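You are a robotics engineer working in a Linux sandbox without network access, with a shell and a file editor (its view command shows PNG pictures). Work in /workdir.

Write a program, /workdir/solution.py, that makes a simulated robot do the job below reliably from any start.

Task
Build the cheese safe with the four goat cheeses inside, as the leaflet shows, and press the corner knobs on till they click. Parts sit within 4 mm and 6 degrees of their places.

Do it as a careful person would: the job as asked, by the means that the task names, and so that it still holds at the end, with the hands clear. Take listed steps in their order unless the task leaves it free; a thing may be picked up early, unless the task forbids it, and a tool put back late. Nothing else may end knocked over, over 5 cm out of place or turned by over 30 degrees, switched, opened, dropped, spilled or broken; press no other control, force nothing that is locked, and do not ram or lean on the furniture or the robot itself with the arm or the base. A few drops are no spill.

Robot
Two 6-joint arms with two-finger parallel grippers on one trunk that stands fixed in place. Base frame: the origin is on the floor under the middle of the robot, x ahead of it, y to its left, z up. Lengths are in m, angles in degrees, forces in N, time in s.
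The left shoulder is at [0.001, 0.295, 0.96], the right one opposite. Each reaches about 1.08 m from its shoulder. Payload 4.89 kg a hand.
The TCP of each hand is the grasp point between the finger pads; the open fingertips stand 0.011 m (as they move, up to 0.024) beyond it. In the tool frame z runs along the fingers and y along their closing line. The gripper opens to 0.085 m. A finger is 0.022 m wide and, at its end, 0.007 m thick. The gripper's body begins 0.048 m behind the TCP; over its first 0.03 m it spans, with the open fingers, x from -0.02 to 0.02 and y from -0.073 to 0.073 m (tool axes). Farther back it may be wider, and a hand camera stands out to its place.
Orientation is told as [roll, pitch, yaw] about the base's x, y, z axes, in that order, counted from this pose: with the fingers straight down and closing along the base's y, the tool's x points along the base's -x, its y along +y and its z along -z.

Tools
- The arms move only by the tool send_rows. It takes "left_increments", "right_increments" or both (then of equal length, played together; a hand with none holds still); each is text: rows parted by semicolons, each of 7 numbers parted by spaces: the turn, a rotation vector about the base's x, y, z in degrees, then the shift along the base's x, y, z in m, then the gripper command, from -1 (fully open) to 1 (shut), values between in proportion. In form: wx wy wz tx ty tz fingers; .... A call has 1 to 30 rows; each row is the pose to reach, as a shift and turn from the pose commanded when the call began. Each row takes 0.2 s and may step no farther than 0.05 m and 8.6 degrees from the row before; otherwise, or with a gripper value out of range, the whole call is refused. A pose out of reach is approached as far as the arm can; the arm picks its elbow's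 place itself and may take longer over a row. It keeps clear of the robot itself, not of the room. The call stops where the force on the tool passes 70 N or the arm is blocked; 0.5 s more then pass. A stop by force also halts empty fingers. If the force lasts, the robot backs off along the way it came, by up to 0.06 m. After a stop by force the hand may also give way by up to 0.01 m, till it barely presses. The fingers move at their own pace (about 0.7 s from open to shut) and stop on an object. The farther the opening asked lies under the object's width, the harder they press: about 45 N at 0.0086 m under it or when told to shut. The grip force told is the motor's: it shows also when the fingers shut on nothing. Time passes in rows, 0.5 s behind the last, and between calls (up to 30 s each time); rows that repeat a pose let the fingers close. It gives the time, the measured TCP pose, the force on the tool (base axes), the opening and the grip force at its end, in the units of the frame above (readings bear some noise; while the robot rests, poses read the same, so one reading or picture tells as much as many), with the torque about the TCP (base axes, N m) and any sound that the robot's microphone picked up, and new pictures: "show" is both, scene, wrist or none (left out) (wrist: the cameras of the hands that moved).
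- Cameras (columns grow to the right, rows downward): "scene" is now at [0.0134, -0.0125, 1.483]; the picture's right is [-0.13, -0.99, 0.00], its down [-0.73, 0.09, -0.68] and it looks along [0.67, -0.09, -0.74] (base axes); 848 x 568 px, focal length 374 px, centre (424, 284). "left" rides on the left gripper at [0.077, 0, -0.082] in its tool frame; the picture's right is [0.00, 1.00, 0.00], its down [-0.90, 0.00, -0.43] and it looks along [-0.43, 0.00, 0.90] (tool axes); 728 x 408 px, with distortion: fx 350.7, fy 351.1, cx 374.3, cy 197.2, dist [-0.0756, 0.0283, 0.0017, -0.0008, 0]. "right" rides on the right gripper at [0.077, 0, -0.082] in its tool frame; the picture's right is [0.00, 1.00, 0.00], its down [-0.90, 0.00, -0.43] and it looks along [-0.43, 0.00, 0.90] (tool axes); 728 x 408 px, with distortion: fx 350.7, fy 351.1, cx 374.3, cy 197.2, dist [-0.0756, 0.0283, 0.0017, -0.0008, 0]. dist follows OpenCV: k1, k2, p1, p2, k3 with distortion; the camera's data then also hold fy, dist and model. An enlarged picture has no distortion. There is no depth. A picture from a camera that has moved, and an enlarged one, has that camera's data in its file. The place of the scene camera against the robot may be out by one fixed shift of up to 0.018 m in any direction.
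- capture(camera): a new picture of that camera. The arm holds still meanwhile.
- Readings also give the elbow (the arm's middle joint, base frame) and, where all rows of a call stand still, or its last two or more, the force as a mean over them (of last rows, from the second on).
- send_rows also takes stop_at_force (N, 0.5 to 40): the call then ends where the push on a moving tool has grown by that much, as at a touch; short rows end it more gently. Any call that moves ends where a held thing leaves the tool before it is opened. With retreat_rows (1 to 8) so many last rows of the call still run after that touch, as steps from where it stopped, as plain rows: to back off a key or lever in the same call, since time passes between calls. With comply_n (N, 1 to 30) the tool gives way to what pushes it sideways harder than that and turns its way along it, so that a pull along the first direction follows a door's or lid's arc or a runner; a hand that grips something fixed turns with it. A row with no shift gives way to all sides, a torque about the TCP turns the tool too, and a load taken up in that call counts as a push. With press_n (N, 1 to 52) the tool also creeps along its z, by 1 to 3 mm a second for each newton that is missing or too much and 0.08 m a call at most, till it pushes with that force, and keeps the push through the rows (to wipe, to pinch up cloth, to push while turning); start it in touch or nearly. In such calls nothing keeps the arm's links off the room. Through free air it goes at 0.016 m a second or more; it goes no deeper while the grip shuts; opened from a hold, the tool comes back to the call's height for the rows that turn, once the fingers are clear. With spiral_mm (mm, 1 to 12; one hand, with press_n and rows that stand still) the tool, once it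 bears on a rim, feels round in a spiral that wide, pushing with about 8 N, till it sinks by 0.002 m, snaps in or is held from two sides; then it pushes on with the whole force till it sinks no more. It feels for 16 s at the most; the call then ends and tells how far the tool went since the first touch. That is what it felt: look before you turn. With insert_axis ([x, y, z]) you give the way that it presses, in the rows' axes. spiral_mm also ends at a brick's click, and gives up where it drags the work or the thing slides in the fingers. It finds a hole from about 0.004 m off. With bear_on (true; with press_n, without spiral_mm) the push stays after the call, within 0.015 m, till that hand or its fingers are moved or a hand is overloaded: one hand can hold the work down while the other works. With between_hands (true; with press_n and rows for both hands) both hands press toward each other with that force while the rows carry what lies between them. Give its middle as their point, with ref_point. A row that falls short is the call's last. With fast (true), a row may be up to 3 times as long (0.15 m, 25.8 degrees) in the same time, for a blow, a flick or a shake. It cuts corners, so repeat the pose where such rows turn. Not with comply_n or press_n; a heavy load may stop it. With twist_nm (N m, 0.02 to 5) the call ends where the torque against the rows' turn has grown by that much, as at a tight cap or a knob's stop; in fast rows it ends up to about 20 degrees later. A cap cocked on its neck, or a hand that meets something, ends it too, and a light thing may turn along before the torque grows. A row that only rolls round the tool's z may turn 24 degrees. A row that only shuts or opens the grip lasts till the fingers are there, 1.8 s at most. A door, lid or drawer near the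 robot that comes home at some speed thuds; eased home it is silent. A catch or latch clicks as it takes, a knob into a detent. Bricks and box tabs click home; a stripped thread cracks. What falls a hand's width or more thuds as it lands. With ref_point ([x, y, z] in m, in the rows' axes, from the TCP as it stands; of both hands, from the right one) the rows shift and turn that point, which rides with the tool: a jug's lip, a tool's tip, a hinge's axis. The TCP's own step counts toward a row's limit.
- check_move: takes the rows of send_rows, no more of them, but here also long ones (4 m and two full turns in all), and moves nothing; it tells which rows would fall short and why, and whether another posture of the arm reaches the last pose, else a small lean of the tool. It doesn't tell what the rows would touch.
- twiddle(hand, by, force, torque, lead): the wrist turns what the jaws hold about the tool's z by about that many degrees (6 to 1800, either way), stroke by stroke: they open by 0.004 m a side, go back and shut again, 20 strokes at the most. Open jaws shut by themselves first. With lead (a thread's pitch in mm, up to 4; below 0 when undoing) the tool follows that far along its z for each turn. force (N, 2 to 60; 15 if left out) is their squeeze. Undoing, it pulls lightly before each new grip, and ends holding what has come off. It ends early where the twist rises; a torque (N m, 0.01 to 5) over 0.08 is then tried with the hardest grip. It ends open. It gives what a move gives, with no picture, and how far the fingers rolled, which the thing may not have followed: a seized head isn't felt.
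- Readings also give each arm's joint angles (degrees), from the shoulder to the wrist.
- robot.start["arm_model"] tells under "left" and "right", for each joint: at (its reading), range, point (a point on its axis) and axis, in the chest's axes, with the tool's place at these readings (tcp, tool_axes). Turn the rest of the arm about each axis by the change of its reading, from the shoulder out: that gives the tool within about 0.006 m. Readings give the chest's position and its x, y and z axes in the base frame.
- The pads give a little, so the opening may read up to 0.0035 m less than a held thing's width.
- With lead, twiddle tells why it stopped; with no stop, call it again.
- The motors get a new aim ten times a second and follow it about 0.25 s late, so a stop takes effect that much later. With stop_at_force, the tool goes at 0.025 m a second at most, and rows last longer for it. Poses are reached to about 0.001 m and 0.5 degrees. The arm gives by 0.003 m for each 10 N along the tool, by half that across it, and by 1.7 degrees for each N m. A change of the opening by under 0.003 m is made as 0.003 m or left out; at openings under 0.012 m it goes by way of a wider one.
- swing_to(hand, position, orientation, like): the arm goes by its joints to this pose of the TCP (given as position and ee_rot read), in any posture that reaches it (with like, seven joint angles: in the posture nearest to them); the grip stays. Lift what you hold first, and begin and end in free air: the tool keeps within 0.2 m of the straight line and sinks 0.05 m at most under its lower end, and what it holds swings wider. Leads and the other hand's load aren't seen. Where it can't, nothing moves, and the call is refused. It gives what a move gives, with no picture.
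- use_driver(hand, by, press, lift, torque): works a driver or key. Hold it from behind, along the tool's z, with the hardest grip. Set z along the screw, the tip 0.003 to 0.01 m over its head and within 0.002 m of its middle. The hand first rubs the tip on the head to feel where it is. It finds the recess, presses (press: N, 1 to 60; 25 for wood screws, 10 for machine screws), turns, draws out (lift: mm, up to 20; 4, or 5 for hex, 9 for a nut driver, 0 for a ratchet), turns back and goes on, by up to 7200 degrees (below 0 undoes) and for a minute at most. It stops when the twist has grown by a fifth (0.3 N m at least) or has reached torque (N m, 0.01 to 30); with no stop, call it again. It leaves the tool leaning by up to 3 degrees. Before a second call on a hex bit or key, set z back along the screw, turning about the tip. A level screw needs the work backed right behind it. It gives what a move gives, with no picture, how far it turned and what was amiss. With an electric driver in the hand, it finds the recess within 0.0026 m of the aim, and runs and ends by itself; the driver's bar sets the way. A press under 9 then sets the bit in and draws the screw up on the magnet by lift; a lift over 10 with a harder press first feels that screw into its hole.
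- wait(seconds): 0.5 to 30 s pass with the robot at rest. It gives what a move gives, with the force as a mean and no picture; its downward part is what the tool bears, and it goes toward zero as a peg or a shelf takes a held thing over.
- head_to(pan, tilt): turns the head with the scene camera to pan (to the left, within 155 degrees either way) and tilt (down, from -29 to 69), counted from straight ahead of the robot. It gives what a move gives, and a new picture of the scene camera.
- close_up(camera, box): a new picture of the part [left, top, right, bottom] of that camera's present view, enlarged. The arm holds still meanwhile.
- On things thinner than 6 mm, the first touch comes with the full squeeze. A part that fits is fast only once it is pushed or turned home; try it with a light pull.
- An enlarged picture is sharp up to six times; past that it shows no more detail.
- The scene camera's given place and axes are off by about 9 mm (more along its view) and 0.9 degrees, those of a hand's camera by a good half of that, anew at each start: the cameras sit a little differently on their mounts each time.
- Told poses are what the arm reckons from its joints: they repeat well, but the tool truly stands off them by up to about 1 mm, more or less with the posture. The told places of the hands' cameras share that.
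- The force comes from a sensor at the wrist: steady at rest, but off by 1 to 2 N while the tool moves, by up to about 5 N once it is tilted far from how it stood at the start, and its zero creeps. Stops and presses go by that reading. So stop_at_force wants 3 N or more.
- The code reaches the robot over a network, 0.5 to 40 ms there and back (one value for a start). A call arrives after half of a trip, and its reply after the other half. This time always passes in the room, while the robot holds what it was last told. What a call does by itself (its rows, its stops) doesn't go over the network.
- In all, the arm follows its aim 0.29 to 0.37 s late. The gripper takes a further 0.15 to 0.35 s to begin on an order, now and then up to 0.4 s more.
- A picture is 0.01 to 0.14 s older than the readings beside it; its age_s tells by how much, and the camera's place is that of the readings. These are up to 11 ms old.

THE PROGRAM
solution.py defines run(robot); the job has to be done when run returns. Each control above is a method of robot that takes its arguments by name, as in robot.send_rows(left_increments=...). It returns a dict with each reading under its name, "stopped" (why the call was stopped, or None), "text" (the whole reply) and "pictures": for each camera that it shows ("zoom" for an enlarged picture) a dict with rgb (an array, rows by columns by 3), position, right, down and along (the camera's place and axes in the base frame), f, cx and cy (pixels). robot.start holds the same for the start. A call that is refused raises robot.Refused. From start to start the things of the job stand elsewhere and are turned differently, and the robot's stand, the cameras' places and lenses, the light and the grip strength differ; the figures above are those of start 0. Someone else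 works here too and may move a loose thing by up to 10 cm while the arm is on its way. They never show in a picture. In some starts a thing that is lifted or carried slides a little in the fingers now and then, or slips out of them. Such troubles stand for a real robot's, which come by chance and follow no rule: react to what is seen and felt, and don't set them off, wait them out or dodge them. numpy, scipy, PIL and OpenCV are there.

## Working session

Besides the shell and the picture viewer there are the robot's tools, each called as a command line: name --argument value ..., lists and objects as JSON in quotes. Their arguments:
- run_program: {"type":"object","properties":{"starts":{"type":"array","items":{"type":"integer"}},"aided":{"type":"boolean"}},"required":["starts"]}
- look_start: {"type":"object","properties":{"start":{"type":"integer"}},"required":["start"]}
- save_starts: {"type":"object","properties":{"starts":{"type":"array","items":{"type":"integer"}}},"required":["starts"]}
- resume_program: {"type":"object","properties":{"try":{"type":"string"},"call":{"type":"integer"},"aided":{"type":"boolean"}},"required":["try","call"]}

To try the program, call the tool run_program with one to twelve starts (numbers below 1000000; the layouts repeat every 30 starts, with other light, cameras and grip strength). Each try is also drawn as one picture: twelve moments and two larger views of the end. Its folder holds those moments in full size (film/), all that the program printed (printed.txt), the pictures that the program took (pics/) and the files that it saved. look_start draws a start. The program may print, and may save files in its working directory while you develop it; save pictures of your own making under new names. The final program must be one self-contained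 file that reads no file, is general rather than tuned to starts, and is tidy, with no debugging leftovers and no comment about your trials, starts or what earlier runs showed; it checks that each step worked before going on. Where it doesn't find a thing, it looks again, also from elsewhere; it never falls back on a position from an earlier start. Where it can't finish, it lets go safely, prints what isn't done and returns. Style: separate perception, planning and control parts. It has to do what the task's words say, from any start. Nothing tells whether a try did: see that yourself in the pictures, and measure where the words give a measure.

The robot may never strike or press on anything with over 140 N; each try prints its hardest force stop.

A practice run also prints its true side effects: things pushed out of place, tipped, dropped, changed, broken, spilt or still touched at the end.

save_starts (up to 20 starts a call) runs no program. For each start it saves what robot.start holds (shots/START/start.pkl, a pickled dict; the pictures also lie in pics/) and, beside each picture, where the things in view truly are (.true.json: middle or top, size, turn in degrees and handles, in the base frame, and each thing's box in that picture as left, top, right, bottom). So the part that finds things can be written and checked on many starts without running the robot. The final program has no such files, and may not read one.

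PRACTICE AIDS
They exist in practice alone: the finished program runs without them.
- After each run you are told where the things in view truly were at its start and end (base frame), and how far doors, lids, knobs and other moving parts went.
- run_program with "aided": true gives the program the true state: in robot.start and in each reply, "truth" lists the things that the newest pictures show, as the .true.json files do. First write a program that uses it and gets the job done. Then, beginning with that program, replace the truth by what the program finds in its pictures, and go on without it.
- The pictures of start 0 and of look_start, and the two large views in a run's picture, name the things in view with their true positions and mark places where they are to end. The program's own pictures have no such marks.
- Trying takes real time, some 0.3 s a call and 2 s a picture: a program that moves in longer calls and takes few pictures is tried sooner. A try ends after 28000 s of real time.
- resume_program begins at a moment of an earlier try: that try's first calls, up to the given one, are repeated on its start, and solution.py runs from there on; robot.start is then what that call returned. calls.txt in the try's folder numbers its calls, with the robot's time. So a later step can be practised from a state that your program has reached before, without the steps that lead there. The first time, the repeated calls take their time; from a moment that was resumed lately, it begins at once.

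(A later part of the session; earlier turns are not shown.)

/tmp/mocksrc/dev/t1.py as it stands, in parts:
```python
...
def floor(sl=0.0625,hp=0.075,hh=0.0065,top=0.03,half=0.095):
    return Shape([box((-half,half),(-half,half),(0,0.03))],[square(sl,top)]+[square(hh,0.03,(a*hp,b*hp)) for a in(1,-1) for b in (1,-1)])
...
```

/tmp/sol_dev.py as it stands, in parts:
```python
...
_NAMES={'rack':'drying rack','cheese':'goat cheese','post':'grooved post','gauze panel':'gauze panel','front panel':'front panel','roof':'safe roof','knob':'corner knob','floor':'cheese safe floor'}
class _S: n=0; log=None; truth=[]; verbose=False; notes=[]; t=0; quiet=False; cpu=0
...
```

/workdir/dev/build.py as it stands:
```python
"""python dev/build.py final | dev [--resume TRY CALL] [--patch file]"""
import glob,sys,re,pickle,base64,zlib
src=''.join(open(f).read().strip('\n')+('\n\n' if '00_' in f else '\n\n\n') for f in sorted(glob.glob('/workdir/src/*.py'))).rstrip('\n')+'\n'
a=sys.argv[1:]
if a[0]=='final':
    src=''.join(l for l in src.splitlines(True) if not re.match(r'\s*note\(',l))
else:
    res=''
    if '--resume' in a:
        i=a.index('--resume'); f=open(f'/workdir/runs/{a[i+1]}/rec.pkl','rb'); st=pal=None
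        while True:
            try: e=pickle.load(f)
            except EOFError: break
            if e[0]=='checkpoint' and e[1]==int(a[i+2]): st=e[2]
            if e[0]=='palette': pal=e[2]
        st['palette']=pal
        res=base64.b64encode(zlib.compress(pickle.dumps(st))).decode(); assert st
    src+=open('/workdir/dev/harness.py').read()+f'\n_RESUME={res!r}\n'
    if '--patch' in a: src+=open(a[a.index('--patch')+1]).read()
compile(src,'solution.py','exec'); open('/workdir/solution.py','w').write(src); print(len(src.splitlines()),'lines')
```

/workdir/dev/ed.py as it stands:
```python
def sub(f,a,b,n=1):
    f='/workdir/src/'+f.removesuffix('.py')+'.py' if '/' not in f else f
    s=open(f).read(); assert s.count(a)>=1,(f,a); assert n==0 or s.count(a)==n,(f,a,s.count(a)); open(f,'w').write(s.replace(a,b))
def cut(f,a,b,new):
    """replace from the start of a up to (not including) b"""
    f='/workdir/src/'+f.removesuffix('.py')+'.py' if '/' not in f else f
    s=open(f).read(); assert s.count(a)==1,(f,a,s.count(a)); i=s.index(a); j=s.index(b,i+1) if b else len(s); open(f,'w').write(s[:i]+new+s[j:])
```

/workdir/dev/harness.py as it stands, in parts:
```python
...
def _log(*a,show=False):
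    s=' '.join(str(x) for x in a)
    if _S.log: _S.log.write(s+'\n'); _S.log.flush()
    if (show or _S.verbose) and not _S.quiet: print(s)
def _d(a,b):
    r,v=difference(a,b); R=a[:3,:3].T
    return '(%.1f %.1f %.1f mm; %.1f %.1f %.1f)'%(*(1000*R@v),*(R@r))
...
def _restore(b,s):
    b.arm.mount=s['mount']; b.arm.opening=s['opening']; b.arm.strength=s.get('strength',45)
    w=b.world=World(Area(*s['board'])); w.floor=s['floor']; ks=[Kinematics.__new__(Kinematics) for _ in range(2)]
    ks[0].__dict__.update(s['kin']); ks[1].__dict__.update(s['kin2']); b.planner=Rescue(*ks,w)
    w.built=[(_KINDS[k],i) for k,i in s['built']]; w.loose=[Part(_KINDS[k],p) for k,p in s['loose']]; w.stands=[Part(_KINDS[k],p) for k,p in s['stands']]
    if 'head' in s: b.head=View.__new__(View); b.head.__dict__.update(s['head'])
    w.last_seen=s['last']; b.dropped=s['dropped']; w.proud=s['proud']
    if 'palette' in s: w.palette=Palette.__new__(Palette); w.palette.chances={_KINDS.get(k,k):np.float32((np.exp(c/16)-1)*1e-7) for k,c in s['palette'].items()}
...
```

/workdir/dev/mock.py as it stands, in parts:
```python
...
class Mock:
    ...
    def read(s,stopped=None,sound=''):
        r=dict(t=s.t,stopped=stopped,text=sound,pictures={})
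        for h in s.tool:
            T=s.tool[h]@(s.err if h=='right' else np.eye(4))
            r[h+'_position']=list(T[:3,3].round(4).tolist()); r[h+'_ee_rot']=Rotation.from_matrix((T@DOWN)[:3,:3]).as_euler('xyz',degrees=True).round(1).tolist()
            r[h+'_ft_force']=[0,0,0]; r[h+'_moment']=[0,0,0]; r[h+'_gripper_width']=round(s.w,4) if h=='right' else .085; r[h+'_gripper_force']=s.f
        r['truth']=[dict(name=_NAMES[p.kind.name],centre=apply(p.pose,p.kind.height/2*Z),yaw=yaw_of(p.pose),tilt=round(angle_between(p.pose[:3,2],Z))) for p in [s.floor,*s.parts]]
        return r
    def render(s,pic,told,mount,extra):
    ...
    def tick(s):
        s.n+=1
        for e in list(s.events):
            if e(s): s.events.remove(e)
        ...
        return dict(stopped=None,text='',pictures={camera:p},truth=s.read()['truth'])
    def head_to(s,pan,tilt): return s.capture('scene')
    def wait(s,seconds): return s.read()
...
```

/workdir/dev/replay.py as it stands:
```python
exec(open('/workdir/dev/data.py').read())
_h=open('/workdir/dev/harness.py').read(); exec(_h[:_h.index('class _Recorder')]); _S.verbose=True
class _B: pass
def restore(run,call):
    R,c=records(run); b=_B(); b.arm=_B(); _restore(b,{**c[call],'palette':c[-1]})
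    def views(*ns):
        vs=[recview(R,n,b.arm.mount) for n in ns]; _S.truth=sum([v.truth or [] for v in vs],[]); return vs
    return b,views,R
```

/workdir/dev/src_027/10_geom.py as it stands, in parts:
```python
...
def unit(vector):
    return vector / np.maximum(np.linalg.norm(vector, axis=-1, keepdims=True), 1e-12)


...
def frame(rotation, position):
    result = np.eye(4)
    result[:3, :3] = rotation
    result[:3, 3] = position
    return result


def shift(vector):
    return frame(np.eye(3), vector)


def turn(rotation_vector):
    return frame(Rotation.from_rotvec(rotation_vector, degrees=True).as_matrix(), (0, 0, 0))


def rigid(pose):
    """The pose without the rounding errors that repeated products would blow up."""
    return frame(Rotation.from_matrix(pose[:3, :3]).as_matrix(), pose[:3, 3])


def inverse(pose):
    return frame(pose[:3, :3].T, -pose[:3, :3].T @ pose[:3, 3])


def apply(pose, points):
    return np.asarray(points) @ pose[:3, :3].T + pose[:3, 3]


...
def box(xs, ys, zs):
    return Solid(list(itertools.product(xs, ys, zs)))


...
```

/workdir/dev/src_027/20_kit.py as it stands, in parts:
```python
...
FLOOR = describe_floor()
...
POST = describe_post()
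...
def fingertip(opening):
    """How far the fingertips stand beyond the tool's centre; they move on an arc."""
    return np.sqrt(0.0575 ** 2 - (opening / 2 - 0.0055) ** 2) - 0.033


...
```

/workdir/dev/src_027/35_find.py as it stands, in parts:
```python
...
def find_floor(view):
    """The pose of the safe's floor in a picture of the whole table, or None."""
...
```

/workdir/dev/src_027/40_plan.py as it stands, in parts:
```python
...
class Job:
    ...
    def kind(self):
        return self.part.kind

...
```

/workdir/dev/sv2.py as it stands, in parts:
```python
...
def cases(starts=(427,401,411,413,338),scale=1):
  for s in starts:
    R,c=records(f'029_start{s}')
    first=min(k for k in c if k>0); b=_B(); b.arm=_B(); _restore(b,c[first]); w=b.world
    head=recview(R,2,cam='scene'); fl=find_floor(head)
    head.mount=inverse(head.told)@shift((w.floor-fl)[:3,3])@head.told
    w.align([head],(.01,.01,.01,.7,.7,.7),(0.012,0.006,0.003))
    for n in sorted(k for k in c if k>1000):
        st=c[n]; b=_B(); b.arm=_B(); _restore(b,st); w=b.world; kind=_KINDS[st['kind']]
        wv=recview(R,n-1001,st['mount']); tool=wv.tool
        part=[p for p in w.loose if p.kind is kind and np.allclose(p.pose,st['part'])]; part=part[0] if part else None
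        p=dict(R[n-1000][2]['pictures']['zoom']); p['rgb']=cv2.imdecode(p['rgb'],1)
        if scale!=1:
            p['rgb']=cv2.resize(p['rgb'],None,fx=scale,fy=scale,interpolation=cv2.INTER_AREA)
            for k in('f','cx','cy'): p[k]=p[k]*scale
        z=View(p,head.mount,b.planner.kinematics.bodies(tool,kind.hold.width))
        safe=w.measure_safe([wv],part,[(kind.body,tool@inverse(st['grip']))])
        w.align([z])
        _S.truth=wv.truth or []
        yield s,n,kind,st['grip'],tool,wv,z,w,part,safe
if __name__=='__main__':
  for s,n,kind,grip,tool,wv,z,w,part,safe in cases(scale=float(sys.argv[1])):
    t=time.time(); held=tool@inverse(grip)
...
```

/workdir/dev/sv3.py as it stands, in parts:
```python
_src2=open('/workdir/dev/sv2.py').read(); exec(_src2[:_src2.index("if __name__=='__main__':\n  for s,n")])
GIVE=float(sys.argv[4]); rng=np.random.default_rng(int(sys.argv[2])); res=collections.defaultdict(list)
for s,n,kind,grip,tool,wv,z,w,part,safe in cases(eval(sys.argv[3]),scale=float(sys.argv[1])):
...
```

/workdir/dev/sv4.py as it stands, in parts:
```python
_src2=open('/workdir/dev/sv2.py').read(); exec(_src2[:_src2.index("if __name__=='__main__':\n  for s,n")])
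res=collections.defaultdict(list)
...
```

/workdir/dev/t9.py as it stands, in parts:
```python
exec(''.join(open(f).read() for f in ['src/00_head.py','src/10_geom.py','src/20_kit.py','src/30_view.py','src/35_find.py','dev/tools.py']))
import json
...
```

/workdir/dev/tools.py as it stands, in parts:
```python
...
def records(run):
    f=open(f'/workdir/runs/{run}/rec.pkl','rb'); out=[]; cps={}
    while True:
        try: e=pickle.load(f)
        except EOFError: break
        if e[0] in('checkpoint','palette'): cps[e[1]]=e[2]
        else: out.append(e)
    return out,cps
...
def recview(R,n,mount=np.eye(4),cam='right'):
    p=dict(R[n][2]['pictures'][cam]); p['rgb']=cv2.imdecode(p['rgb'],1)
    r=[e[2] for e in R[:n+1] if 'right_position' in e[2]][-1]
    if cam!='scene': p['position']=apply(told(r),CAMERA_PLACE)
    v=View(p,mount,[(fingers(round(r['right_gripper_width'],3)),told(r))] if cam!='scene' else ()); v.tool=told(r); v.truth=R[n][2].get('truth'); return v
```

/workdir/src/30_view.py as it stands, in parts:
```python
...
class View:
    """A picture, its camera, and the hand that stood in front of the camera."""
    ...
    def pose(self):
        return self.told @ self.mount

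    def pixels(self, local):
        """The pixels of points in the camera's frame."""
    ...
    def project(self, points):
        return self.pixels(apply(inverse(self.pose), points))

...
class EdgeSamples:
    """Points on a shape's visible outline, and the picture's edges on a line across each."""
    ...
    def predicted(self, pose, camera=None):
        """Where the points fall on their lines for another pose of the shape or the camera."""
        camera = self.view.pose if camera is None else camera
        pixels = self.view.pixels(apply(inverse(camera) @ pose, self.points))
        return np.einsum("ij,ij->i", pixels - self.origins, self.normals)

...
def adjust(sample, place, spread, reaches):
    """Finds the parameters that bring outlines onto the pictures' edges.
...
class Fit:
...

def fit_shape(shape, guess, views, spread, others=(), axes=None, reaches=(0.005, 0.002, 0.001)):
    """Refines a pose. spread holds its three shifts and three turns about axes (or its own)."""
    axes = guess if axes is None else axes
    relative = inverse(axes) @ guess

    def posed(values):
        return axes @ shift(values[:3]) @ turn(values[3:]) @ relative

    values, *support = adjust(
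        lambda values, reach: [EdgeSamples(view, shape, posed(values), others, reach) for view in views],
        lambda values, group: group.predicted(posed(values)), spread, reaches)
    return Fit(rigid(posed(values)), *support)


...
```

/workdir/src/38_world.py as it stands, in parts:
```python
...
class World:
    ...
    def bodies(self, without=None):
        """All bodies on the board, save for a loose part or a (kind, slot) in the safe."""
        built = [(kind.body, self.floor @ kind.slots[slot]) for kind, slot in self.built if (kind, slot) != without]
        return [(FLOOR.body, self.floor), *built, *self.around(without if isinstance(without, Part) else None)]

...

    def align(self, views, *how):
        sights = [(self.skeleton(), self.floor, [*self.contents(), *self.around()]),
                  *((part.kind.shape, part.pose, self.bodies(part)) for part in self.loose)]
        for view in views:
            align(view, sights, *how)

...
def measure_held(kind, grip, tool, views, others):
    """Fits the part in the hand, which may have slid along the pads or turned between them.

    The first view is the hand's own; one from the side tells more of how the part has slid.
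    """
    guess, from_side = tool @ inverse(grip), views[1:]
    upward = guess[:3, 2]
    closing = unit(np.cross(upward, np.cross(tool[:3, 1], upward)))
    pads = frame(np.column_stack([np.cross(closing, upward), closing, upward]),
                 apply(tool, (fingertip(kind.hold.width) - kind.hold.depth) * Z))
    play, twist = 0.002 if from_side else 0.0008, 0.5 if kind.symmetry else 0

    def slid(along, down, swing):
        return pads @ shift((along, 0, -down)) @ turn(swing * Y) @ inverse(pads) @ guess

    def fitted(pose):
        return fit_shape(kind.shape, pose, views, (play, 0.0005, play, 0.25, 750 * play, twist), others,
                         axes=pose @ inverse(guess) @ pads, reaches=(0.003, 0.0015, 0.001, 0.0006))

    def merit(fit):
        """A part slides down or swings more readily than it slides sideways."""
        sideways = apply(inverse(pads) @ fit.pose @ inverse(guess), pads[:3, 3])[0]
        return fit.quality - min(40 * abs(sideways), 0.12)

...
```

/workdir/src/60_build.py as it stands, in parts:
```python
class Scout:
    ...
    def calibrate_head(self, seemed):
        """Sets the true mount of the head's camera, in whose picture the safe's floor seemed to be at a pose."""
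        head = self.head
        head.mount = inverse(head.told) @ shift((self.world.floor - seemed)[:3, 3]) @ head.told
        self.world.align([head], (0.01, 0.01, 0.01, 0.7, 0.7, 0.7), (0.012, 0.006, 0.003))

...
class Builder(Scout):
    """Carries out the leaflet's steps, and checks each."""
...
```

```bash
cd /workdir && cat > /tmp/e.py <<'EOF'
exec(open('/workdir/dev/ed.py').read())
sub('/workdir/dev/mock.py','''    def head_to(s,pan,tilt)''','''    def close_up(s,camera,box):
        s.tick(); pic=s.st['pictures'][camera]; k=848/(box[2]-box[0]); keep=s.rays.pop(848,None)
        p=s.render({**pic,'f':pic['f']*k,'cx':(pic['cx']-box[0])*k,'cy':(pic['cy']-box[1])*k},View(pic).told,s.smount,[]); s.rays.pop(848)
        return dict(stopped=None,text='',pictures={'zoom':p},truth=s.read()['truth'])
    def head_to(s,pan,tilt)''')
sub('38_world.py','''    play, twist = 0.002 if from_side else 0.0008, 0.5 if kind.symmetry else 0
''','''    play = 0.002 if from_side else 0.0008
    twist = 0.5 if kind.symmetry else 0
''')
EOF
python /tmp/e.py; export OMP_NUM_THREADS=1 OPENBLAS_NUM_THREADS=1; time python dev/mock.py 3 2>&1 | tail -5; grep " held" /tmp/mock/3/log.txt | sed -n 6,14p | cut -c1-170; cat dev/drops.py; cat dev/tough.py
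```

```text
MOCK: hand touches roof call 279
MOCK: hand touches knob call 279
The cheese safe is built.
end: calls 283 t 351.8000000000002 cpu 115
MOCK RESULT all in place clicks 4
 held post q 0.86/1316 [0.81 0.93] [812. 504.] vs grip (-0.5 -0.0 -0.8 mm; -0.0 -0.1 0.0) err(-0.8 -0.0 -0.7; yaw 0.3 tilt 0)
 held post q 0.92/940 [0.93 0.92] [628. 312.] vs grip (0.0 -0.3 -0.0 mm; -0.1 -0.0 0.0) err(-0.0 0.0 -0.0; yaw 0.1 tilt 0)
 held post q 0.88/1122 [0.93 0.83] [525. 597.] vs grip (0.1 -0.9 0.9 mm; 0.0 -0.1 -0.0) err(-0.1 -0.7 0.9; yaw -0.1 tilt 0)
 held post q 0.79/1402 [0.81 0.76] [817. 585.] vs grip (-0.1 0.0 0.5 mm; -0.2 0.1 0.0) err(-0.0 0.2 0.6; yaw -0.1 tilt 0)
 held gauze panel q 0.87/2558 [0.77 0.96] [1194. 1365.] vs grip (0.8 0.3 1.3 mm; 0.0 0.5 0.0) err(1.1 0.2 1.4; yaw 0.1 tilt 0)
 held gauze panel q 0.87/2191 [0.77 0.98] [1165. 1025.] vs grip (3.4 -0.0 2.2 mm; -0.1 -0.3 0.0) err(3.1 0.1 2.2; yaw 0.0 tilt 0)
 held gauze panel q 0.87/2202 [0.77 0.98] [1166. 1036.] vs grip (-0.0 0.2 0.1 mm; 0.0 0.1 0.0) err(3.2 0.3 2.3; yaw 0.0 tilt 0)
 held gauze panel q 0.87/2207 [0.77 0.98] [1171. 1036.] vs grip (0.1 0.2 0.0 mm; 0.0 0.0 0.0) err(3.2 0.4 2.3; yaw 0.0 tilt 0)
 held gauze panel q 0.86/2190 [0.76 0.98] [1167. 1023.] vs grip (0.1 -0.1 0.1 mm; -0.0 0.0 -0.0) err(3.3 0.3 2.4; yaw 0.0 tilt 0)

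# ---- practice only: open the fingers in the middle of some carries ----
_carry=Builder.carry
def _dropping(self,job,goal):
    key=(job.kind.name[:4],sum(k is job.kind for k,_ in self.world.built))
    if _S.plan is None: _S.plan=_PLAN(np.random.default_rng(int(abs(self.world.floor[0,3]*1e6))%1000+_SEED)); _log('drop plan',_S.plan,show=True)
    if key not in _S.plan or job.slot is None: return _carry(self,job,goal)
    d=_S.plan.pop(key); arm=self.arm
    lifted=raised(arm.aim,self.planner.lift(job.part,arm.aim@inverse(job.grip))); route=self.planner.carry_route(job,lifted,goal)
    rows=[arm.aim,*steps(arm.aim,lifted,0.008),lifted,*route.rows]
    cum=np.cumsum([distance(a,b) for a,b in zip(rows,rows[1:])]); d=0.08+(d-.1)/.15*(min(.25,cum[-1])-.08); k=min(int(np.searchsorted(cum,d)),len(cum)-2); rows=rows[1:k+3]
    while len(rows)>30: arm.play(*rows[:10]); rows=rows[10:]; k-=10
    g=lambda i:1-2*(arm.opening if i<k-1 else job.kind.hold.width+.012)/FULL_OPENING
    arm.readings=self.robot.send_rows(right_increments=';'.join(' '.join('%.5f'%v for v in np.r_[(*difference(arm.aim,r),g(i))]) for i,r in enumerate(rows)))
    arm.aim=arm.pose; arm.play(arm.aim)
    _log('DROPPED',key,'at %.2f'%d,apply(inverse(self.world.floor),(arm.pose@inverse(job.grip))[:3,3]),show=True)
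    self.check_grip(job,arm.look()); _carry(self,job,goal)
Builder.carry=_dropping; _S.plan=None; _SEED=0
def _PLAN(r): return {(k,int(r.integers(n))):round(r.uniform(.1,.25),2) for k,n in(('rack',1),('chee',4),('post',4),('gauz',3),('fron',1),('roof',1),('knob',4))}
class _Done(BaseException): pass
_UNTIL=99
_pick=Builder.pick
def _pick2(self,kind):
    if len(self.world.built)>=_UNTIL: raise _Done
    return _pick(self,kind)
Builder.pick=_pick2

# ---- practice only: go on after a failed rescue ----
_fill=Builder.fill; _look=Builder.look_for; _S.vain=set(); Builder.PATIENCE=6
def _look2(self,kind):
    if kind in _S.vain: return
    _look(self,kind)
    if self.world.missing(kind): _S.vain.add(kind); _log('NOT FOUND',kind.name,[(t['centre'],t['tilt']) for t in _S.truth if t['name']==_NAMES[kind.name]],show=True)
def _fill2(self,kind):
    if kind is CHEESE and self.world.free_slots(RACK): return
    try: _fill(self,kind)
    except Mishap as m:
        _log('FAILED',kind.name,m,show=True); self.give_up()
        if kind is POST: raise
    except Exception: _log(_tb.format_exc(),show=True); self.give_up()
Builder.fill=_fill2; Builder.look_for=_look2
def _PLAN(r):
    p={}
    for k,n,m in _COUNTS:
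        for i in r.permutation(n)[:int(m)+(r.random()<m%1)]: p[k,int(i)]=round(r.uniform(.1,.25),2)
    return p
_COUNTS=(("rack",1,.25),("chee",4,.5),("post",4,1),("gauz",3,2),("fron",1,1),("roof",1,.5),("knob",4,2))
real	1m54.823s
user	1m52.916s
sys	0m1.923s
```

```bash
cd /workdir && grep -v "   #" /tmp/mock/3/log.txt | grep -v facings | grep "mount\|pads\|MISHAP\|held gauze\|safe\|gap gau" | sed -n '1,4p;13,34p' | cut -c1-190; grep -c MISHAP /tmp/mock/3/log.txt
```

```text
  pads [-0.0003  0.0003 -0.0003] 0.7675
mount (6.2 -7.6 1.2 mm; -0.2 -0.2 -0.1) q 0.98 floor [ 0.808 -0.26   0.742] err(-0.0 -0.0 0.0; yaw 90.0 tilt 0)
 safe q 1.00/1339 err(-0.0 0.1 0.1; yaw 0.0 tilt 0) part vs seat (0.5 -0.3 12.5 mm; -0.1 -0.1 0.0)
 safe q 1.00/1105 err(-0.0 0.1 0.1; yaw 0.0 tilt 0) part vs seat (0.2 -0.1 12.0 mm; 0.1 -0.1 0.1)
 safe q 0.87/2340 err(0.1 -0.2 0.1; yaw -0.0 tilt 0) part vs seat (0.3 0.1 151.1 mm; 0.1 0.6 0.1)
  gap gauze panel (0, 0) 0.0012
 held gauze panel q 0.87/2191 [0.77 0.98] [1165. 1025.] vs grip (3.4 -0.0 2.2 mm; -0.1 -0.3 0.0) err(3.1 0.1 2.2; yaw 0.0 tilt 0)
 safe q 0.87/2004 err(-0.1 0.3 0.1; yaw -0.0 tilt 0) part vs seat (3.5 -0.2 152.3 mm; -0.1 -0.3 0.0)
  gap gauze panel (0, 0) 0.1191
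 held gauze panel q 0.87/2202 [0.77 0.98] [1166. 1036.] vs grip (-0.0 0.2 0.1 mm; 0.0 0.1 0.0) err(3.2 0.3 2.3; yaw 0.0 tilt 0)
 safe q 0.88/1962 err(-0.1 0.1 0.1; yaw 0.0 tilt 0) part vs seat (0.4 0.2 150.0 mm; 0.2 -0.1 0.0)
  gap gauze panel (0, 0) 0.1192
  gap gauze panel (1.5, 0) 0.1192
  gap gauze panel (-1.5, 0) 0.1192
  gap gauze panel (0, 1.5) 0.1191
  gap gauze panel (0, -1.5) 0.1192
 held gauze panel q 0.87/2207 [0.77 0.98] [1171. 1036.] vs grip (0.1 0.2 0.0 mm; 0.0 0.0 0.0) err(3.2 0.4 2.3; yaw 0.0 tilt 0)
 safe q 0.88/2001 err(0.0 -0.0 0.1; yaw 0.0 tilt 0) part vs seat (0.3 0.1 149.9 mm; 0.1 -0.2 -0.2)
  gap gauze panel (0, 0) 0.1192
  gap gauze panel (1.7, 1.7) 0.1193
  gap gauze panel (-1.7, -1.7) 0.0022
 held gauze panel q 0.86/2190 [0.76 0.98] [1167. 1023.] vs grip (0.1 -0.1 0.1 mm; -0.0 0.0 -0.0) err(3.3 0.3 2.4; yaw 0.0 tilt 0)
 safe q 0.89/2103 err(0.1 0.1 0.2; yaw -0.0 tilt 0) part vs seat (0.1 -0.3 150.0 mm; -0.1 0.2 0.0)
  gap gauze panel (0, 0) 0.1192
 MISHAP the gauze panel doesn't go in
 held gauze panel q 0.91/2384 [0.85 0.96] [1198. 1186.] vs grip (-3.5 0.1 -1.7 mm; 0.1 0.3 0.1) err(0.1 0.3 0.8; yaw 0.1 tilt 0)
1
```

```bash
cd /workdir && cat > /tmp/d.py <<'EOF'
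exec(open('/workdir/dev/replay.py').read())
os.makedirs('/workdir/runs/mock3',exist_ok=True); os.system('cp /tmp/mock/3/rec.pkl /workdir/runs/mock3/')
R,c=records('mock3'); rng=np.random.default_rng(3); mount=shift(rng.normal(0,.003,3))@turn(rng.normal(0,.3,3)); sm=shift(rng.normal(0,.005,3))@turn(rng.normal(0,.5,3))
ks=sorted(k for k in c if k>0); st=c[ks[0]]
print('true',_d(np.eye(4),sm),'found',_d(np.eye(4),st['head']['mount']))
for n,e in enumerate(R):
    if e[0]=='close_up':
        k=max(k for k in ks if k<n); b=_B(); b.arm=_B(); _restore(b,c[k]); w=b.world
        p=dict(e[2]['pictures']['zoom']); p['rgb']=cv2.imdecode(p['rgb'],1)
        z=View(p,st['head']['mount']); t=View(p,sm); pt=apply(w.floor,[[0,0,.22],[0,0,0]])
        e0=z.project(pt)-t.project(pt); w.align([z]); print(n,e0.round(1).ravel(),(z.project(pt)-t.project(pt)).round(1).ravel())
EOF
python /tmp/d.py
```

```text
true (-10.1 -1.2 -4.3 mm; 1.7 0.1 -0.2) found (-11.5 -8.7 -8.2 mm; 1.3 0.1 -0.2)
72 [ 0.6  1.6  0.1 -0.2] [ 0.7  1.6 -0.1 -0.3]
82 [ 0.6  1.6  0.1 -0.2] [ 0.6  1.6 -0.1 -0.3]
93 [ 0.6  1.6  0.1 -0.2] [ 0.7  1.5 -0.3 -0.4]
103 [ 0.6  1.6  0.1 -0.2] [ 0.7  1.6 -0.1 -0.3]
113 [ 0.6  1.6  0.1 -0.2] [ 0.9  1.7 -0.4 -0.3]
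123 [ 0.6  1.6  0.1 -0.2] [ 1.   1.6 -0.2 -0.4]
128 [ 0.6  1.6  0.1 -0.2] [ 1.   1.6 -0.2 -0.4]
141 [ 0.6  1.6  0.1 -0.2] [ 1.   1.6 -0.2 -0.4]
150 [ 0.6  1.6  0.1 -0.2] [ 1.   1.6 -0.2 -0.4]
156 [ 0.6  1.6  0.1 -0.2] [ 0.8  1.6  0.1 -0.2]
167 [ 0.6  1.6  0.1 -0.2] [ 0.9  1.6 -0.3 -0.4]
172 [ 0.6  1.6  0.1 -0.2] [ 0.9  1.6 -0.3 -0.4]
185 [ 0.6  1.6  0.1 -0.2] [ 1.   1.6 -0.3 -0.4]
208 [ 0.6  1.6  0.1 -0.2] [ 0.9  1.6  0.1 -0.3]
219 [ 0.6  1.6  0.1 -0.2] [0.6 2.  0.  0.1]
```

```bash
cd /workdir && cat > /tmp/d.py <<'EOF'
_src2=open('/workdir/dev/sv2.py').read(); exec(_src2[:_src2.index("if __name__=='__main__':\n  for s,n")])
rng=np.random.default_rng(3); mount=shift(rng.normal(0,.003,3))@turn(rng.normal(0,.3,3)); sm=shift(rng.normal(0,.005,3))@turn(rng.normal(0,.5,3))
print('true',_d(np.eye(4),sm))
for run in ['mock3']+[f'029_start{s}' for s in (427,401,411,413,338)]:
    R,c=records(run); first=min(k for k in c if k>0); b=_B(); b.arm=_B(); _restore(b,c[first]); w=b.world
    n=[i for i,e in enumerate(R) if e[0]=='capture' and e[1]['camera']=='scene'][0]
    head=recview(R,n,cam='scene'); fl=find_floor(head); m0=inverse(head.told)@shift((w.floor-fl)[:3,3])@head.told
    for sp,re in (((.01,.7),(.012,.006,.003)),((.03,2),(.012,.006,.003)),((.03,2),(.012,.006,.003,.002,.002)),((.1,6),(.012,.006,.003,.002))):
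        head.mount=m0; w.align([head],(sp[0],)*3+(sp[1],)*3,re); print(run,sp,len(re),_d(np.eye(4),head.mount))
EOF
python /tmp/d.py
```

```text
true (-10.1 -1.2 -4.3 mm; 1.7 0.1 -0.2)
mock3 (0.01, 0.7) 3 (-11.5 -8.7 -8.2 mm; 1.3 0.1 -0.2)
mock3 (0.03, 2) 3 (-9.8 -1.7 -5.2 mm; 1.7 0.1 -0.1)
mock3 (0.03, 2) 5 (-9.9 -1.7 -5.2 mm; 1.7 0.1 -0.1)
mock3 (0.1, 6) 4 (-9.3 -0.6 -5.0 mm; 1.7 0.1 -0.0)
029_start427 (0.01, 0.7) 3 (-6.3 9.2 -1.9 mm; -0.1 0.2 0.5)
029_start427 (0.03, 2) 3 (-7.4 8.4 -1.5 mm; -0.2 0.3 0.5)
029_start427 (0.03, 2) 5 (-8.1 8.7 -0.8 mm; -0.2 0.3 0.4)
029_start427 (0.1, 6) 4 (-8.5 8.6 -0.7 mm; -0.2 0.3 0.4)
029_start401 (0.01, 0.7) 3 (8.1 -1.1 10.2 mm; 0.2 0.0 -0.1)
029_start401 (0.03, 2) 3 (7.9 0.1 11.6 mm; 0.3 0.1 -0.0)
029_start401 (0.03, 2) 5 (7.9 0.0 11.6 mm; 0.3 0.1 -0.0)
029_start401 (0.1, 6) 4 (7.8 0.3 11.8 mm; 0.3 0.1 -0.0)
029_start411 (0.01, 0.7) 3 (-7.9 4.5 20.1 mm; -0.4 -0.6 -0.5)
029_start411 (0.03, 2) 3 (-6.5 4.2 19.4 mm; -0.4 -0.7 -0.5)
029_start411 (0.03, 2) 5 (-6.6 4.2 19.5 mm; -0.4 -0.7 -0.5)
029_start411 (0.1, 6) 4 (-5.1 4.5 18.8 mm; -0.3 -0.8 -0.5)
029_start413 (0.01, 0.7) 3 (7.5 -2.5 10.5 mm; 0.4 0.4 0.8)
029_start413 (0.03, 2) 3 (7.2 -0.4 12.6 mm; 0.6 0.4 0.9)
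029_start413 (0.03, 2) 5 (7.3 -0.4 12.6 mm; 0.6 0.4 0.9)
029_start413 (0.1, 6) 4 (6.6 -0.2 13.3 mm; 0.6 0.4 0.8)
029_start338 (0.01, 0.7) 3 (-1.9 4.0 -4.8 mm; 0.2 0.2 0.3)
029_start338 (0.03, 2) 3 (-3.6 6.4 -0.9 mm; 0.4 0.3 0.3)
029_start338 (0.03, 2) 5 (-4.0 6.4 -0.7 mm; 0.3 0.3 0.3)
029_start338 (0.1, 6) 4 (-4.1 6.8 -0.1 mm; 0.4 0.3 0.3)
```

```bash
cd /workdir && cat > /tmp/e.py <<'EOF'
exec(open('/workdir/dev/ed.py').read())
sub('60_build.py','(0.01, 0.01, 0.01, 0.7, 0.7, 0.7), (0.012, 0.006, 0.003))','(0.03, 0.03, 0.03, 2, 2, 2), (0.012, 0.006, 0.003, 0.002))')
sub('/workdir/dev/sv2.py','(.01,.01,.01,.7,.7,.7),(0.012,0.006,0.003))','(.03,.03,.03,2,2,2),(0.012,0.006,0.003,.002))')
sub('38_world.py','(play, 0.0005, play, 0.25, 750 * play, twist)','(PL[0], 0.0005, PL[1], 0.25, PL[2], twist)')
EOF
python /tmp/e.py; cat > dev/sv4.py <<'EOF'
_src2=open('/workdir/dev/sv2.py').read(); exec(_src2[:_src2.index("if __name__=='__main__':\n  for s,n")])
res=collections.defaultdict(list); rng=np.random.default_rng(0)
def terr(kind,pose):
    c=apply(pose,(kind.body.corners.max(0)+kind.body.corners.min(0))/2); T=[t for t in _S.truth if t['name']==_NAMES[kind.name]]
    t=min(T,key=lambda t:np.linalg.norm(c-t['centre'])); return 1000*(c-t['centre'])
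for s,n,kind,grip,tool,wv,z,w,part,safe in cases(scale=0.7):
    if (s,n)==(427,1072): continue
    others=w.bodies(part); held=tool@inverse(grip); es=terr(FLOOR,safe.pose); Rm=held[:3,:3].T
    res[kind is POST,'wrist'].append(Rm@(terr(kind,held)-es))
    z2=copy.copy(z); a=rng.uniform(0,6.28); z2.mount=z.mount@shift([.0012*np.cos(a),.0012*np.sin(a),0])
    for PL in eval(sys.argv[1]):
        for nm,zz in (('w',z),('off',z2)):
            f=measure_held(kind,grip,tool,[wv,zz],others); res[kind is POST,str(PL)+nm].append(Rm@(terr(kind,f.pose)-es))
for k,v in sorted(res.items()): v=np.array(v); print(k,len(v),'mean',v.mean(0).round(2),'sd',v.std(0).round(2),'max',np.abs(v).max(0).round(2))
EOF
export OMP_NUM_THREADS=1 OPENBLAS_NUM_THREADS=1; (python dev/sv4.py "((.0008,.0008,.6),(.0008,.002,1.5))" > /tmp/o1 2>&1 & python dev/sv4.py "((.002,.002,1.5),(.0005,.002,1.0))" > /tmp/o2 2>&1; wait); cat /tmp/o1 /tmp/o2
```

```text
(False, '(0.0008, 0.0008, 0.6)off') 20 mean [-0.3   0.14  0.65] sd [1.51 0.48 1.15] max [5.56 1.12 3.74]
(False, '(0.0008, 0.0008, 0.6)w') 20 mean [-0.04  0.17  0.13] sd [0.61 0.42 0.45] max [2.03 0.91 1.01]
(False, '(0.0008, 0.002, 1.5)off') 20 mean [-0.24  0.16  0.68] sd [1.38 0.46 1.18] max [4.27 1.09 2.51]
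(False, '(0.0008, 0.002, 1.5)w') 20 mean [-0.04  0.17  0.16] sd [0.63 0.42 0.48] max [2.14 0.92 1.05]
(False, 'wrist') 20 mean [ 0.09  0.17 -0.03] sd [0.48 0.46 0.37] max [0.88 1.11 0.88]
(True, '(0.0008, 0.0008, 0.6)off') 21 mean [0.02 0.16 0.14] sd [0.66 0.78 0.74] max [1.56 2.09 1.5 ]
(True, '(0.0008, 0.0008, 0.6)w') 21 mean [0.1  0.08 0.21] sd [0.5  0.54 0.54] max [0.95 1.44 1.7 ]
(True, '(0.0008, 0.002, 1.5)off') 21 mean [-0.    0.15  0.15] sd [0.7  0.81 0.84] max [1.69 2.14 1.59]
(True, '(0.0008, 0.002, 1.5)w') 21 mean [0.11 0.08 0.21] sd [0.52 0.54 0.57] max [1.04 1.47 1.73]
(True, 'wrist') 21 mean [0.13 0.08 0.17] sd [0.47 0.59 0.53] max [1.13 1.62 1.45]
(False, '(0.0005, 0.002, 1.0)off') 20 mean [-0.22  0.15  0.62] sd [1.36 0.46 1.1 ] max [4.57 1.1  2.29]
(False, '(0.0005, 0.002, 1.0)w') 20 mean [-0.03  0.17  0.15] sd [0.58 0.42 0.47] max [1.84 0.92 1.05]
(False, '(0.002, 0.002, 1.5)off') 20 mean [-0.4   0.14  0.74] sd [1.71 0.48 1.27] max [5.66 1.09 3.21]
(False, '(0.002, 0.002, 1.5)w') 20 mean [-0.06  0.17  0.13] sd [0.67 0.42 0.46] max [2.39 0.92 1.06]
(False, 'wrist') 20 mean [ 0.09  0.17 -0.03] sd [0.48 0.46 0.37] max [0.88 1.11 0.88]
(True, '(0.0005, 0.002, 1.0)off') 21 mean [0.03 0.15 0.16] sd [0.63 0.75 0.69] max [1.45 2.06 1.52]
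(True, '(0.0005, 0.002, 1.0)w') 21 mean [0.1  0.08 0.21] sd [0.49 0.53 0.55] max [0.94 1.38 1.64]
(True, '(0.002, 0.002, 1.5)off') 21 mean [-0.02  0.16  0.13] sd [0.76 0.86 1.01] max [1.74 2.25 1.77]
(True, '(0.002, 0.002, 1.5)w') 21 mean [0.11 0.09 0.21] sd [0.55 0.56 0.63] max [1.19 1.58 1.84]
(True, 'wrist') 21 mean [0.13 0.08 0.17] sd [0.47 0.59 0.53] max [1.13 1.62 1.45]
```

```bash
cd /workdir && cat > /tmp/e.py <<'EOF'
exec(open('/workdir/dev/ed.py').read())
cut('30_view.py','def fit_shape(','def align(','''def fit_shape(shape, guess, views, spread, others=(), axes=None, reaches=(0.005, 0.002, 0.001), slack=0):
    """Refines a pose. spread holds its three shifts and three turns about axes (or its own).

    The last view may be off by about slack pixels.
    """
    axes = guess if axes is None else axes
    relative = inverse(axes) @ guess

    def posed(values):
        return axes @ shift(values[:3]) @ turn(values[3:6]) @ relative

    values, *support = adjust(
        lambda values, reach: [EdgeSamples(view, shape, posed(values), others, reach) for view in views],
        lambda values, group: group.predicted(posed(values)) + (group.view is views[-1]) * group.normals @ values[6:],
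        (*spread, slack, slack), reaches)
    return Fit(rigid(posed(values)), *support)


''')
sub('38_world.py','reaches=(0.003, 0.0015, 0.001, 0.0006))','reaches=(0.003, 0.0015, 0.001, 0.0006), slack=PL[3])')
EOF
python /tmp/e.py; export OMP_NUM_THREADS=1 OPENBLAS_NUM_THREADS=1; (python dev/sv4.py "((.0008,.002,1.5,1),(.0008,.002,1.5,.5))" > /tmp/o1 2>&1 & python dev/sv4.py "((.0015,.003,1.5,1),(.0008,.0015,1.0,1))" > /tmp/o2 2>&1; wait); cat /tmp/o1 /tmp/o2
```

```text
(False, '(0.0008, 0.002, 1.5, 0.5)off') 20 mean [0.05 0.15 0.33] sd [0.48 0.45 0.77] max [1.04 1.07 1.93]
(False, '(0.0008, 0.002, 1.5, 0.5)w') 20 mean [0.06 0.17 0.02] sd [0.48 0.45 0.47] max [0.9  0.99 1.16]
(False, '(0.0008, 0.002, 1.5, 1)off') 20 mean [0.06 0.17 0.1 ] sd [0.48 0.46 0.63] max [0.86 1.05 1.71]
(False, '(0.0008, 0.002, 1.5, 1)w') 20 mean [ 0.09  0.17 -0.11] sd [0.5  0.45 0.49] max [0.86 1.02 1.27]
(False, 'wrist') 20 mean [ 0.09  0.17 -0.03] sd [0.48 0.46 0.37] max [0.88 1.11 0.88]
(True, '(0.0008, 0.002, 1.5, 0.5)off') 21 mean [0.12 0.15 0.06] sd [0.51 0.71 0.71] max [1.12 2.38 1.57]
(True, '(0.0008, 0.002, 1.5, 0.5)w') 21 mean [0.16 0.11 0.09] sd [0.5  0.58 0.59] max [1.09 1.78 1.59]
(True, '(0.0008, 0.002, 1.5, 1)off') 21 mean [0.18 0.16 0.01] sd [0.51 0.75 0.67] max [1.13 2.82 1.55]
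(True, '(0.0008, 0.002, 1.5, 1)w') 21 mean [0.19 0.13 0.  ] sd [0.51 0.62 0.63] max [1.16 2.02 1.54]
(True, 'wrist') 21 mean [0.13 0.08 0.17] sd [0.47 0.59 0.53] max [1.13 1.62 1.45]
(False, '(0.0008, 0.0015, 1.0, 1)off') 20 mean [0.06 0.17 0.01] sd [0.48 0.46 0.59] max [0.85 1.04 1.58]
(False, '(0.0008, 0.0015, 1.0, 1)w') 20 mean [ 0.08  0.17 -0.1 ] sd [0.49 0.45 0.48] max [0.84 1.02 1.22]
(False, '(0.0015, 0.003, 1.5, 1)off') 20 mean [0.07 0.17 0.13] sd [0.46 0.46 0.69] max [0.9  1.05 1.83]
(False, '(0.0015, 0.003, 1.5, 1)w') 20 mean [ 0.09  0.17 -0.09] sd [0.5  0.45 0.53] max [0.86 1.02 1.33]
(False, 'wrist') 20 mean [ 0.09  0.17 -0.03] sd [0.48 0.46 0.37] max [0.88 1.11 0.88]
(True, '(0.0008, 0.0015, 1.0, 1)off') 21 mean [0.18 0.16 0.02] sd [0.5  0.73 0.66] max [1.13 2.73 1.55]
(True, '(0.0008, 0.0015, 1.0, 1)w') 21 mean [0.19 0.13 0.01] sd [0.5  0.62 0.61] max [1.12 2.01 1.53]
(True, '(0.0015, 0.003, 1.5, 1)off') 21 mean [ 0.2   0.19 -0.08] sd [0.58 0.8  0.78] max [1.23 3.06 1.59]
(True, '(0.0015, 0.003, 1.5, 1)w') 21 mean [ 0.22  0.16 -0.08] sd [0.55 0.67 0.7 ] max [1.44 2.27 1.58]
(True, 'wrist') 21 mean [0.13 0.08 0.17] sd [0.47 0.59 0.53] max [1.13 1.62 1.45]
```

```bash
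cd /workdir && sed -i 's/GIVE=float(sys.argv\[4\])/PL=eval(sys.argv[4])/' dev/sv3.py; export OMP_NUM_THREADS=1 OPENBLAS_NUM_THREADS=1; (python dev/sv3.py 0.7 1 "(427,401,411,413,338)" ".0008,.002,1.5,.7" > /tmp/o1 2>&1 &  python dev/sv3.py 0.7 1 "(427,401,411,413,338)" ".0012,.003,2,.6" > /tmp/o2 2>&1; wait); cat /tmp/o1 /tmp/o2
```

```text
427 1072 post a 2.6 d 5.3 sw 0.7 joint e 1.7 q 0.79
427 1072 post a -3.8 d 9.8 sw 0.5 joint e 2.1 q 0.86
427 1075 post a -1.8 d 2.1 sw 6.6 joint e 1.9 q 0.80
427 1109 post a -3.2 d 8.2 sw -1.7 joint e 1.9 q 0.90
427 1109 post a 7.3 d 12.6 sw 31.0 joint e 4.3 q 0.78
427 1139 gauze a 3.7 d 5.2 sw -2.9 joint e 2.3 q 0.87
427 1149 front a -0.8 d 2.0 sw 2.2 joint e 2.0 q 0.85
427 1149 front a -2.4 d 12.8 sw 3.6 joint e 11.0 q 0.75
427 1149 front a -2.4 d 10.1 sw -48.3 joint e 1.6 q 0.82
427 1149 front a -0.1 d 19.4 sw -21.5 joint e 3.1 q 0.80
401 1072 post a 4.0 d 3.4 sw 4.9 joint e 2.3 q 0.80
401 1072 post a -2.7 d 15.2 sw -47.4 joint e 2.4 q 0.72
401 1093 post a 0.7 d 9.0 sw 45.7 joint e 2.0 q 0.79
401 1103 post a -3.1 d 4.7 sw -5.7 joint e 1.6 q 0.94
401 1103 post a -4.2 d 2.0 sw 24.1 joint e 2.5 q 0.78
401 1113 gauze a 3.1 d 4.1 sw -6.7 joint e 2.0 q 0.86
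401 1133 gauze a 2.0 d 0.9 sw -4.7 joint e 1.6 q 0.95
401 1143 front a 3.6 d 8.4 sw 1.2 joint e 2.6 q 0.86
411 1072 post a -1.9 d 3.7 sw 4.5 joint e 2.6 q 0.83
411 1082 post a 3.3 d 6.7 sw -2.7 joint e 1.7 q 0.86
411 1092 post a 1.3 d 4.6 sw 0.8 joint e 1.8 q 0.85
411 1092 post a 1.1 d 5.0 sw 2.5 joint e 1.7 q 0.86
411 1102 post a -2.4 d 6.2 sw -1.6 joint e 1.9 q 0.86
411 1132 gauze a 0.4 d 7.5 sw -5.2 joint e 1.7 q 0.95
413 1072 post a -3.2 d 4.9 sw -0.6 joint e 3.6 q 0.85
413 1082 post a -2.3 d 7.3 sw 3.9 joint e 2.1 q 0.87
413 1143 front a -2.1 d 0.5 sw 3.8 joint e 2.6 q 0.84
338 1074 post a -3.2 d 6.8 sw 5.0 joint e 5.8 q 0.78
338 1085 post a -2.6 d 2.3 sw 2.4 joint e 2.1 q 0.91
338 1095 post a 1.2 d 4.5 sw 2.4 joint e 1.7 q 0.83
338 1165 front a -2.9 d 7.7 sw 4.5 joint e 2.6 q 0.86
338 1165 front a -2.5 d 11.9 sw 6.6 joint e 2.9 q 0.84
(False, 'big', 2) 40 >1.5: 2 >3: 1
(False, 'mid', 2) 40 >1.5: 9 >3: 1
(False, 'small', 2) 40 >1.5: 1 >3: 0
(True, 'big', 2) 44 >1.5: 5 >3: 1
(True, 'mid', 2) 44 >1.5: 13 >3: 2
(True, 'small', 2) 44 >1.5: 2 >3: 0
427 1072 post a 1.8 d 1.6 sw -0.4 joint e 1.6 q 0.87
427 1072 post a -3.8 d 9.8 sw 0.5 joint e 1.9 q 0.87
427 1109 post a -3.2 d 8.2 sw -1.7 joint e 1.5 q 0.92
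427 1139 gauze a 3.7 d 5.2 sw -2.9 joint e 2.0 q 0.87
427 1149 front a -2.4 d 12.8 sw 3.6 joint e 2.3 q 0.87
427 1149 front a -0.1 d 19.4 sw -21.5 joint e 3.0 q 0.81
401 1072 post a -2.7 d 15.2 sw -47.4 joint e 2.4 q 0.72
401 1093 post a 0.7 d 9.0 sw 45.7 joint e 4.3 q 0.74
411 1082 post a -6.5 d 9.7 sw -12.4 joint e 1.9 q 0.88
413 1072 post a -3.2 d 4.9 sw -0.6 joint e 2.7 q 0.86
413 1082 post a -2.3 d 7.3 sw 3.9 joint e 1.8 q 0.86
338 1165 front a -2.9 d 7.7 sw 4.5 joint e 1.9 q 0.91
338 1165 front a -2.5 d 11.9 sw 6.6 joint e 1.8 q 0.91
(False, 'big', 2) 40 >1.5: 1 >3: 1
(False, 'mid', 2) 40 >1.5: 4 >3: 0
(False, 'small', 2) 40 >1.5: 0 >3: 0
(True, 'big', 2) 44 >1.5: 3 >3: 1
(True, 'mid', 2) 44 >1.5: 4 >3: 0
(True, 'small', 2) 44 >1.5: 1 >3: 0
```

```bash
cd /workdir && export OMP_NUM_THREADS=1 OPENBLAS_NUM_THREADS=1; (python dev/sv4.py "((.0012,.003,2,.6),)" > /tmp/o1 2>&1 & python dev/sv4.py "((.0015,.0025,1.5,.5),)" > /tmp/o2 2>&1; wait); cat /tmp/o1 /tmp/o2
```

```text
(False, '(0.0012, 0.003, 2, 0.6)off') 20 mean [0.05 0.16 0.29] sd [0.47 0.45 0.76] max [1.   1.06 1.91]
(False, '(0.0012, 0.003, 2, 0.6)w') 20 mean [ 0.07  0.17 -0.01] sd [0.5  0.45 0.48] max [0.89 1.   1.18]
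(False, 'wrist') 20 mean [ 0.09  0.17 -0.03] sd [0.48 0.46 0.37] max [0.88 1.11 0.88]
(True, '(0.0012, 0.003, 2, 0.6)off') 21 mean [0.15 0.17 0.  ] sd [0.56 0.76 0.78] max [1.12 2.73 1.59]
(True, '(0.0012, 0.003, 2, 0.6)w') 21 mean [0.18 0.14 0.02] sd [0.52 0.62 0.65] max [1.27 2.01 1.62]
(True, 'wrist') 21 mean [0.13 0.08 0.17] sd [0.47 0.59 0.53] max [1.13 1.62 1.45]
(False, '(0.0015, 0.0025, 1.5, 0.5)off') 20 mean [0.04 0.15 0.36] sd [0.49 0.45 0.8 ] max [1.01 1.07 2.  ]
(False, '(0.0015, 0.0025, 1.5, 0.5)w') 20 mean [0.06 0.17 0.02] sd [0.49 0.45 0.48] max [0.93 0.99 1.19]
(False, 'wrist') 20 mean [ 0.09  0.17 -0.03] sd [0.48 0.46 0.37] max [0.88 1.11 0.88]
(True, '(0.0015, 0.0025, 1.5, 0.5)off') 21 mean [ 0.12  0.18 -0.01] sd [0.58 0.78 0.82] max [1.12 2.63 1.6 ]
(True, '(0.0015, 0.0025, 1.5, 0.5)w') 21 mean [0.16 0.14 0.03] sd [0.52 0.63 0.66] max [1.26 2.01 1.66]
(True, 'wrist') 21 mean [0.13 0.08 0.17] sd [0.47 0.59 0.53] max [1.13 1.62 1.45]
```

```bash
cd /workdir && cat > /tmp/e.py <<'EOF'
exec(open('/workdir/dev/ed.py').read())
sub('38_world.py','''    play = 0.002 if from_side else 0.0008
    twist = 0.5 if kind.symmetry else 0
''','''    twist = 0.5 if kind.symmetry else 0
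    spread = (0.0012, 0.0005, 0.003, 0.25, 2, twist) if from_side else (0.0008, 0.0005, 0.0008, 0.25, 0.6, twist)
''')
cut('38_world.py','''        return fit_shape(kind.shape, pose, views, (PL''','''    def merit(''','''        return fit_shape(kind.shape, pose, views, spread, others, axes=pose @ inverse(guess) @ pads,
                         reaches=(0.003, 0.0015, 0.001, 0.0006), slack=0.6 * len(from_side))

''')
EOF
python /tmp/e.py; cat > dev/slides.py <<'EOF'

# ---- practice only: wrong beliefs about the grip, and panels lowered beside their grooves ----
_grasp=Builder.grasp; _rng=None
def _grasp2(self,job):
    global _rng
    if _rng is None: _rng=np.random.default_rng(int(abs(self.world.floor[0,3]*1e6))%1000)
    ok=_grasp(self,job)
    if ok and job.kind.stand and job.slot is not None:
        a,d,sw=_rng.uniform(-3,3),_rng.uniform(0,12),_rng.uniform(-6,6); tool=self.arm.pose; true=tool@inverse(job.grip); kind=job.kind
        upward=true[:3,2]; closing=unit(np.cross(upward,np.cross(tool[:3,1],upward)))
        pads=frame(np.column_stack([np.cross(closing,upward),closing,upward]),apply(tool,(fingertip(kind.hold.width)-kind.hold.depth)*Z))
        job.fake=inverse(pads@inverse(shift((a/1000,0,-d/1000))@turn(sw*Y))@inverse(pads)@true)@tool; _log('FAKE %.1f %.1f %.1f'%(a,d,sw))
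    return ok
_line=Builder.line_up; _S.bumped=set()
def _line2(self,job):
    if hasattr(job,'fake'): job.grip=job.fake; del job.fake
    seated=_line(self,job); key=len(self.world.built)
    if job.kind.gauze and key not in _S.bumped and _rng.random()<_BUMP:
        _S.bumped.add(key); off=_rng.choice([-1,1])*_rng.uniform(.004,.008); _log('BUMP',job.kind.name,off,show=True)
        seated=shift(off*(self.world.floor@job.seat)[:3,0])@seated
    return seated
Builder.grasp=_grasp2; Builder.line_up=_line2; _BUMP=0.5
class _Done(BaseException): pass
_pick=Builder.pick
def _pick2(self,kind):
    if len(self.world.built)>=13: raise _Done
    return _pick(self,kind)
Builder.pick=_pick2
EOF
python dev/build.py dev --patch dev/slides.py
```

```text
3001 lines
```

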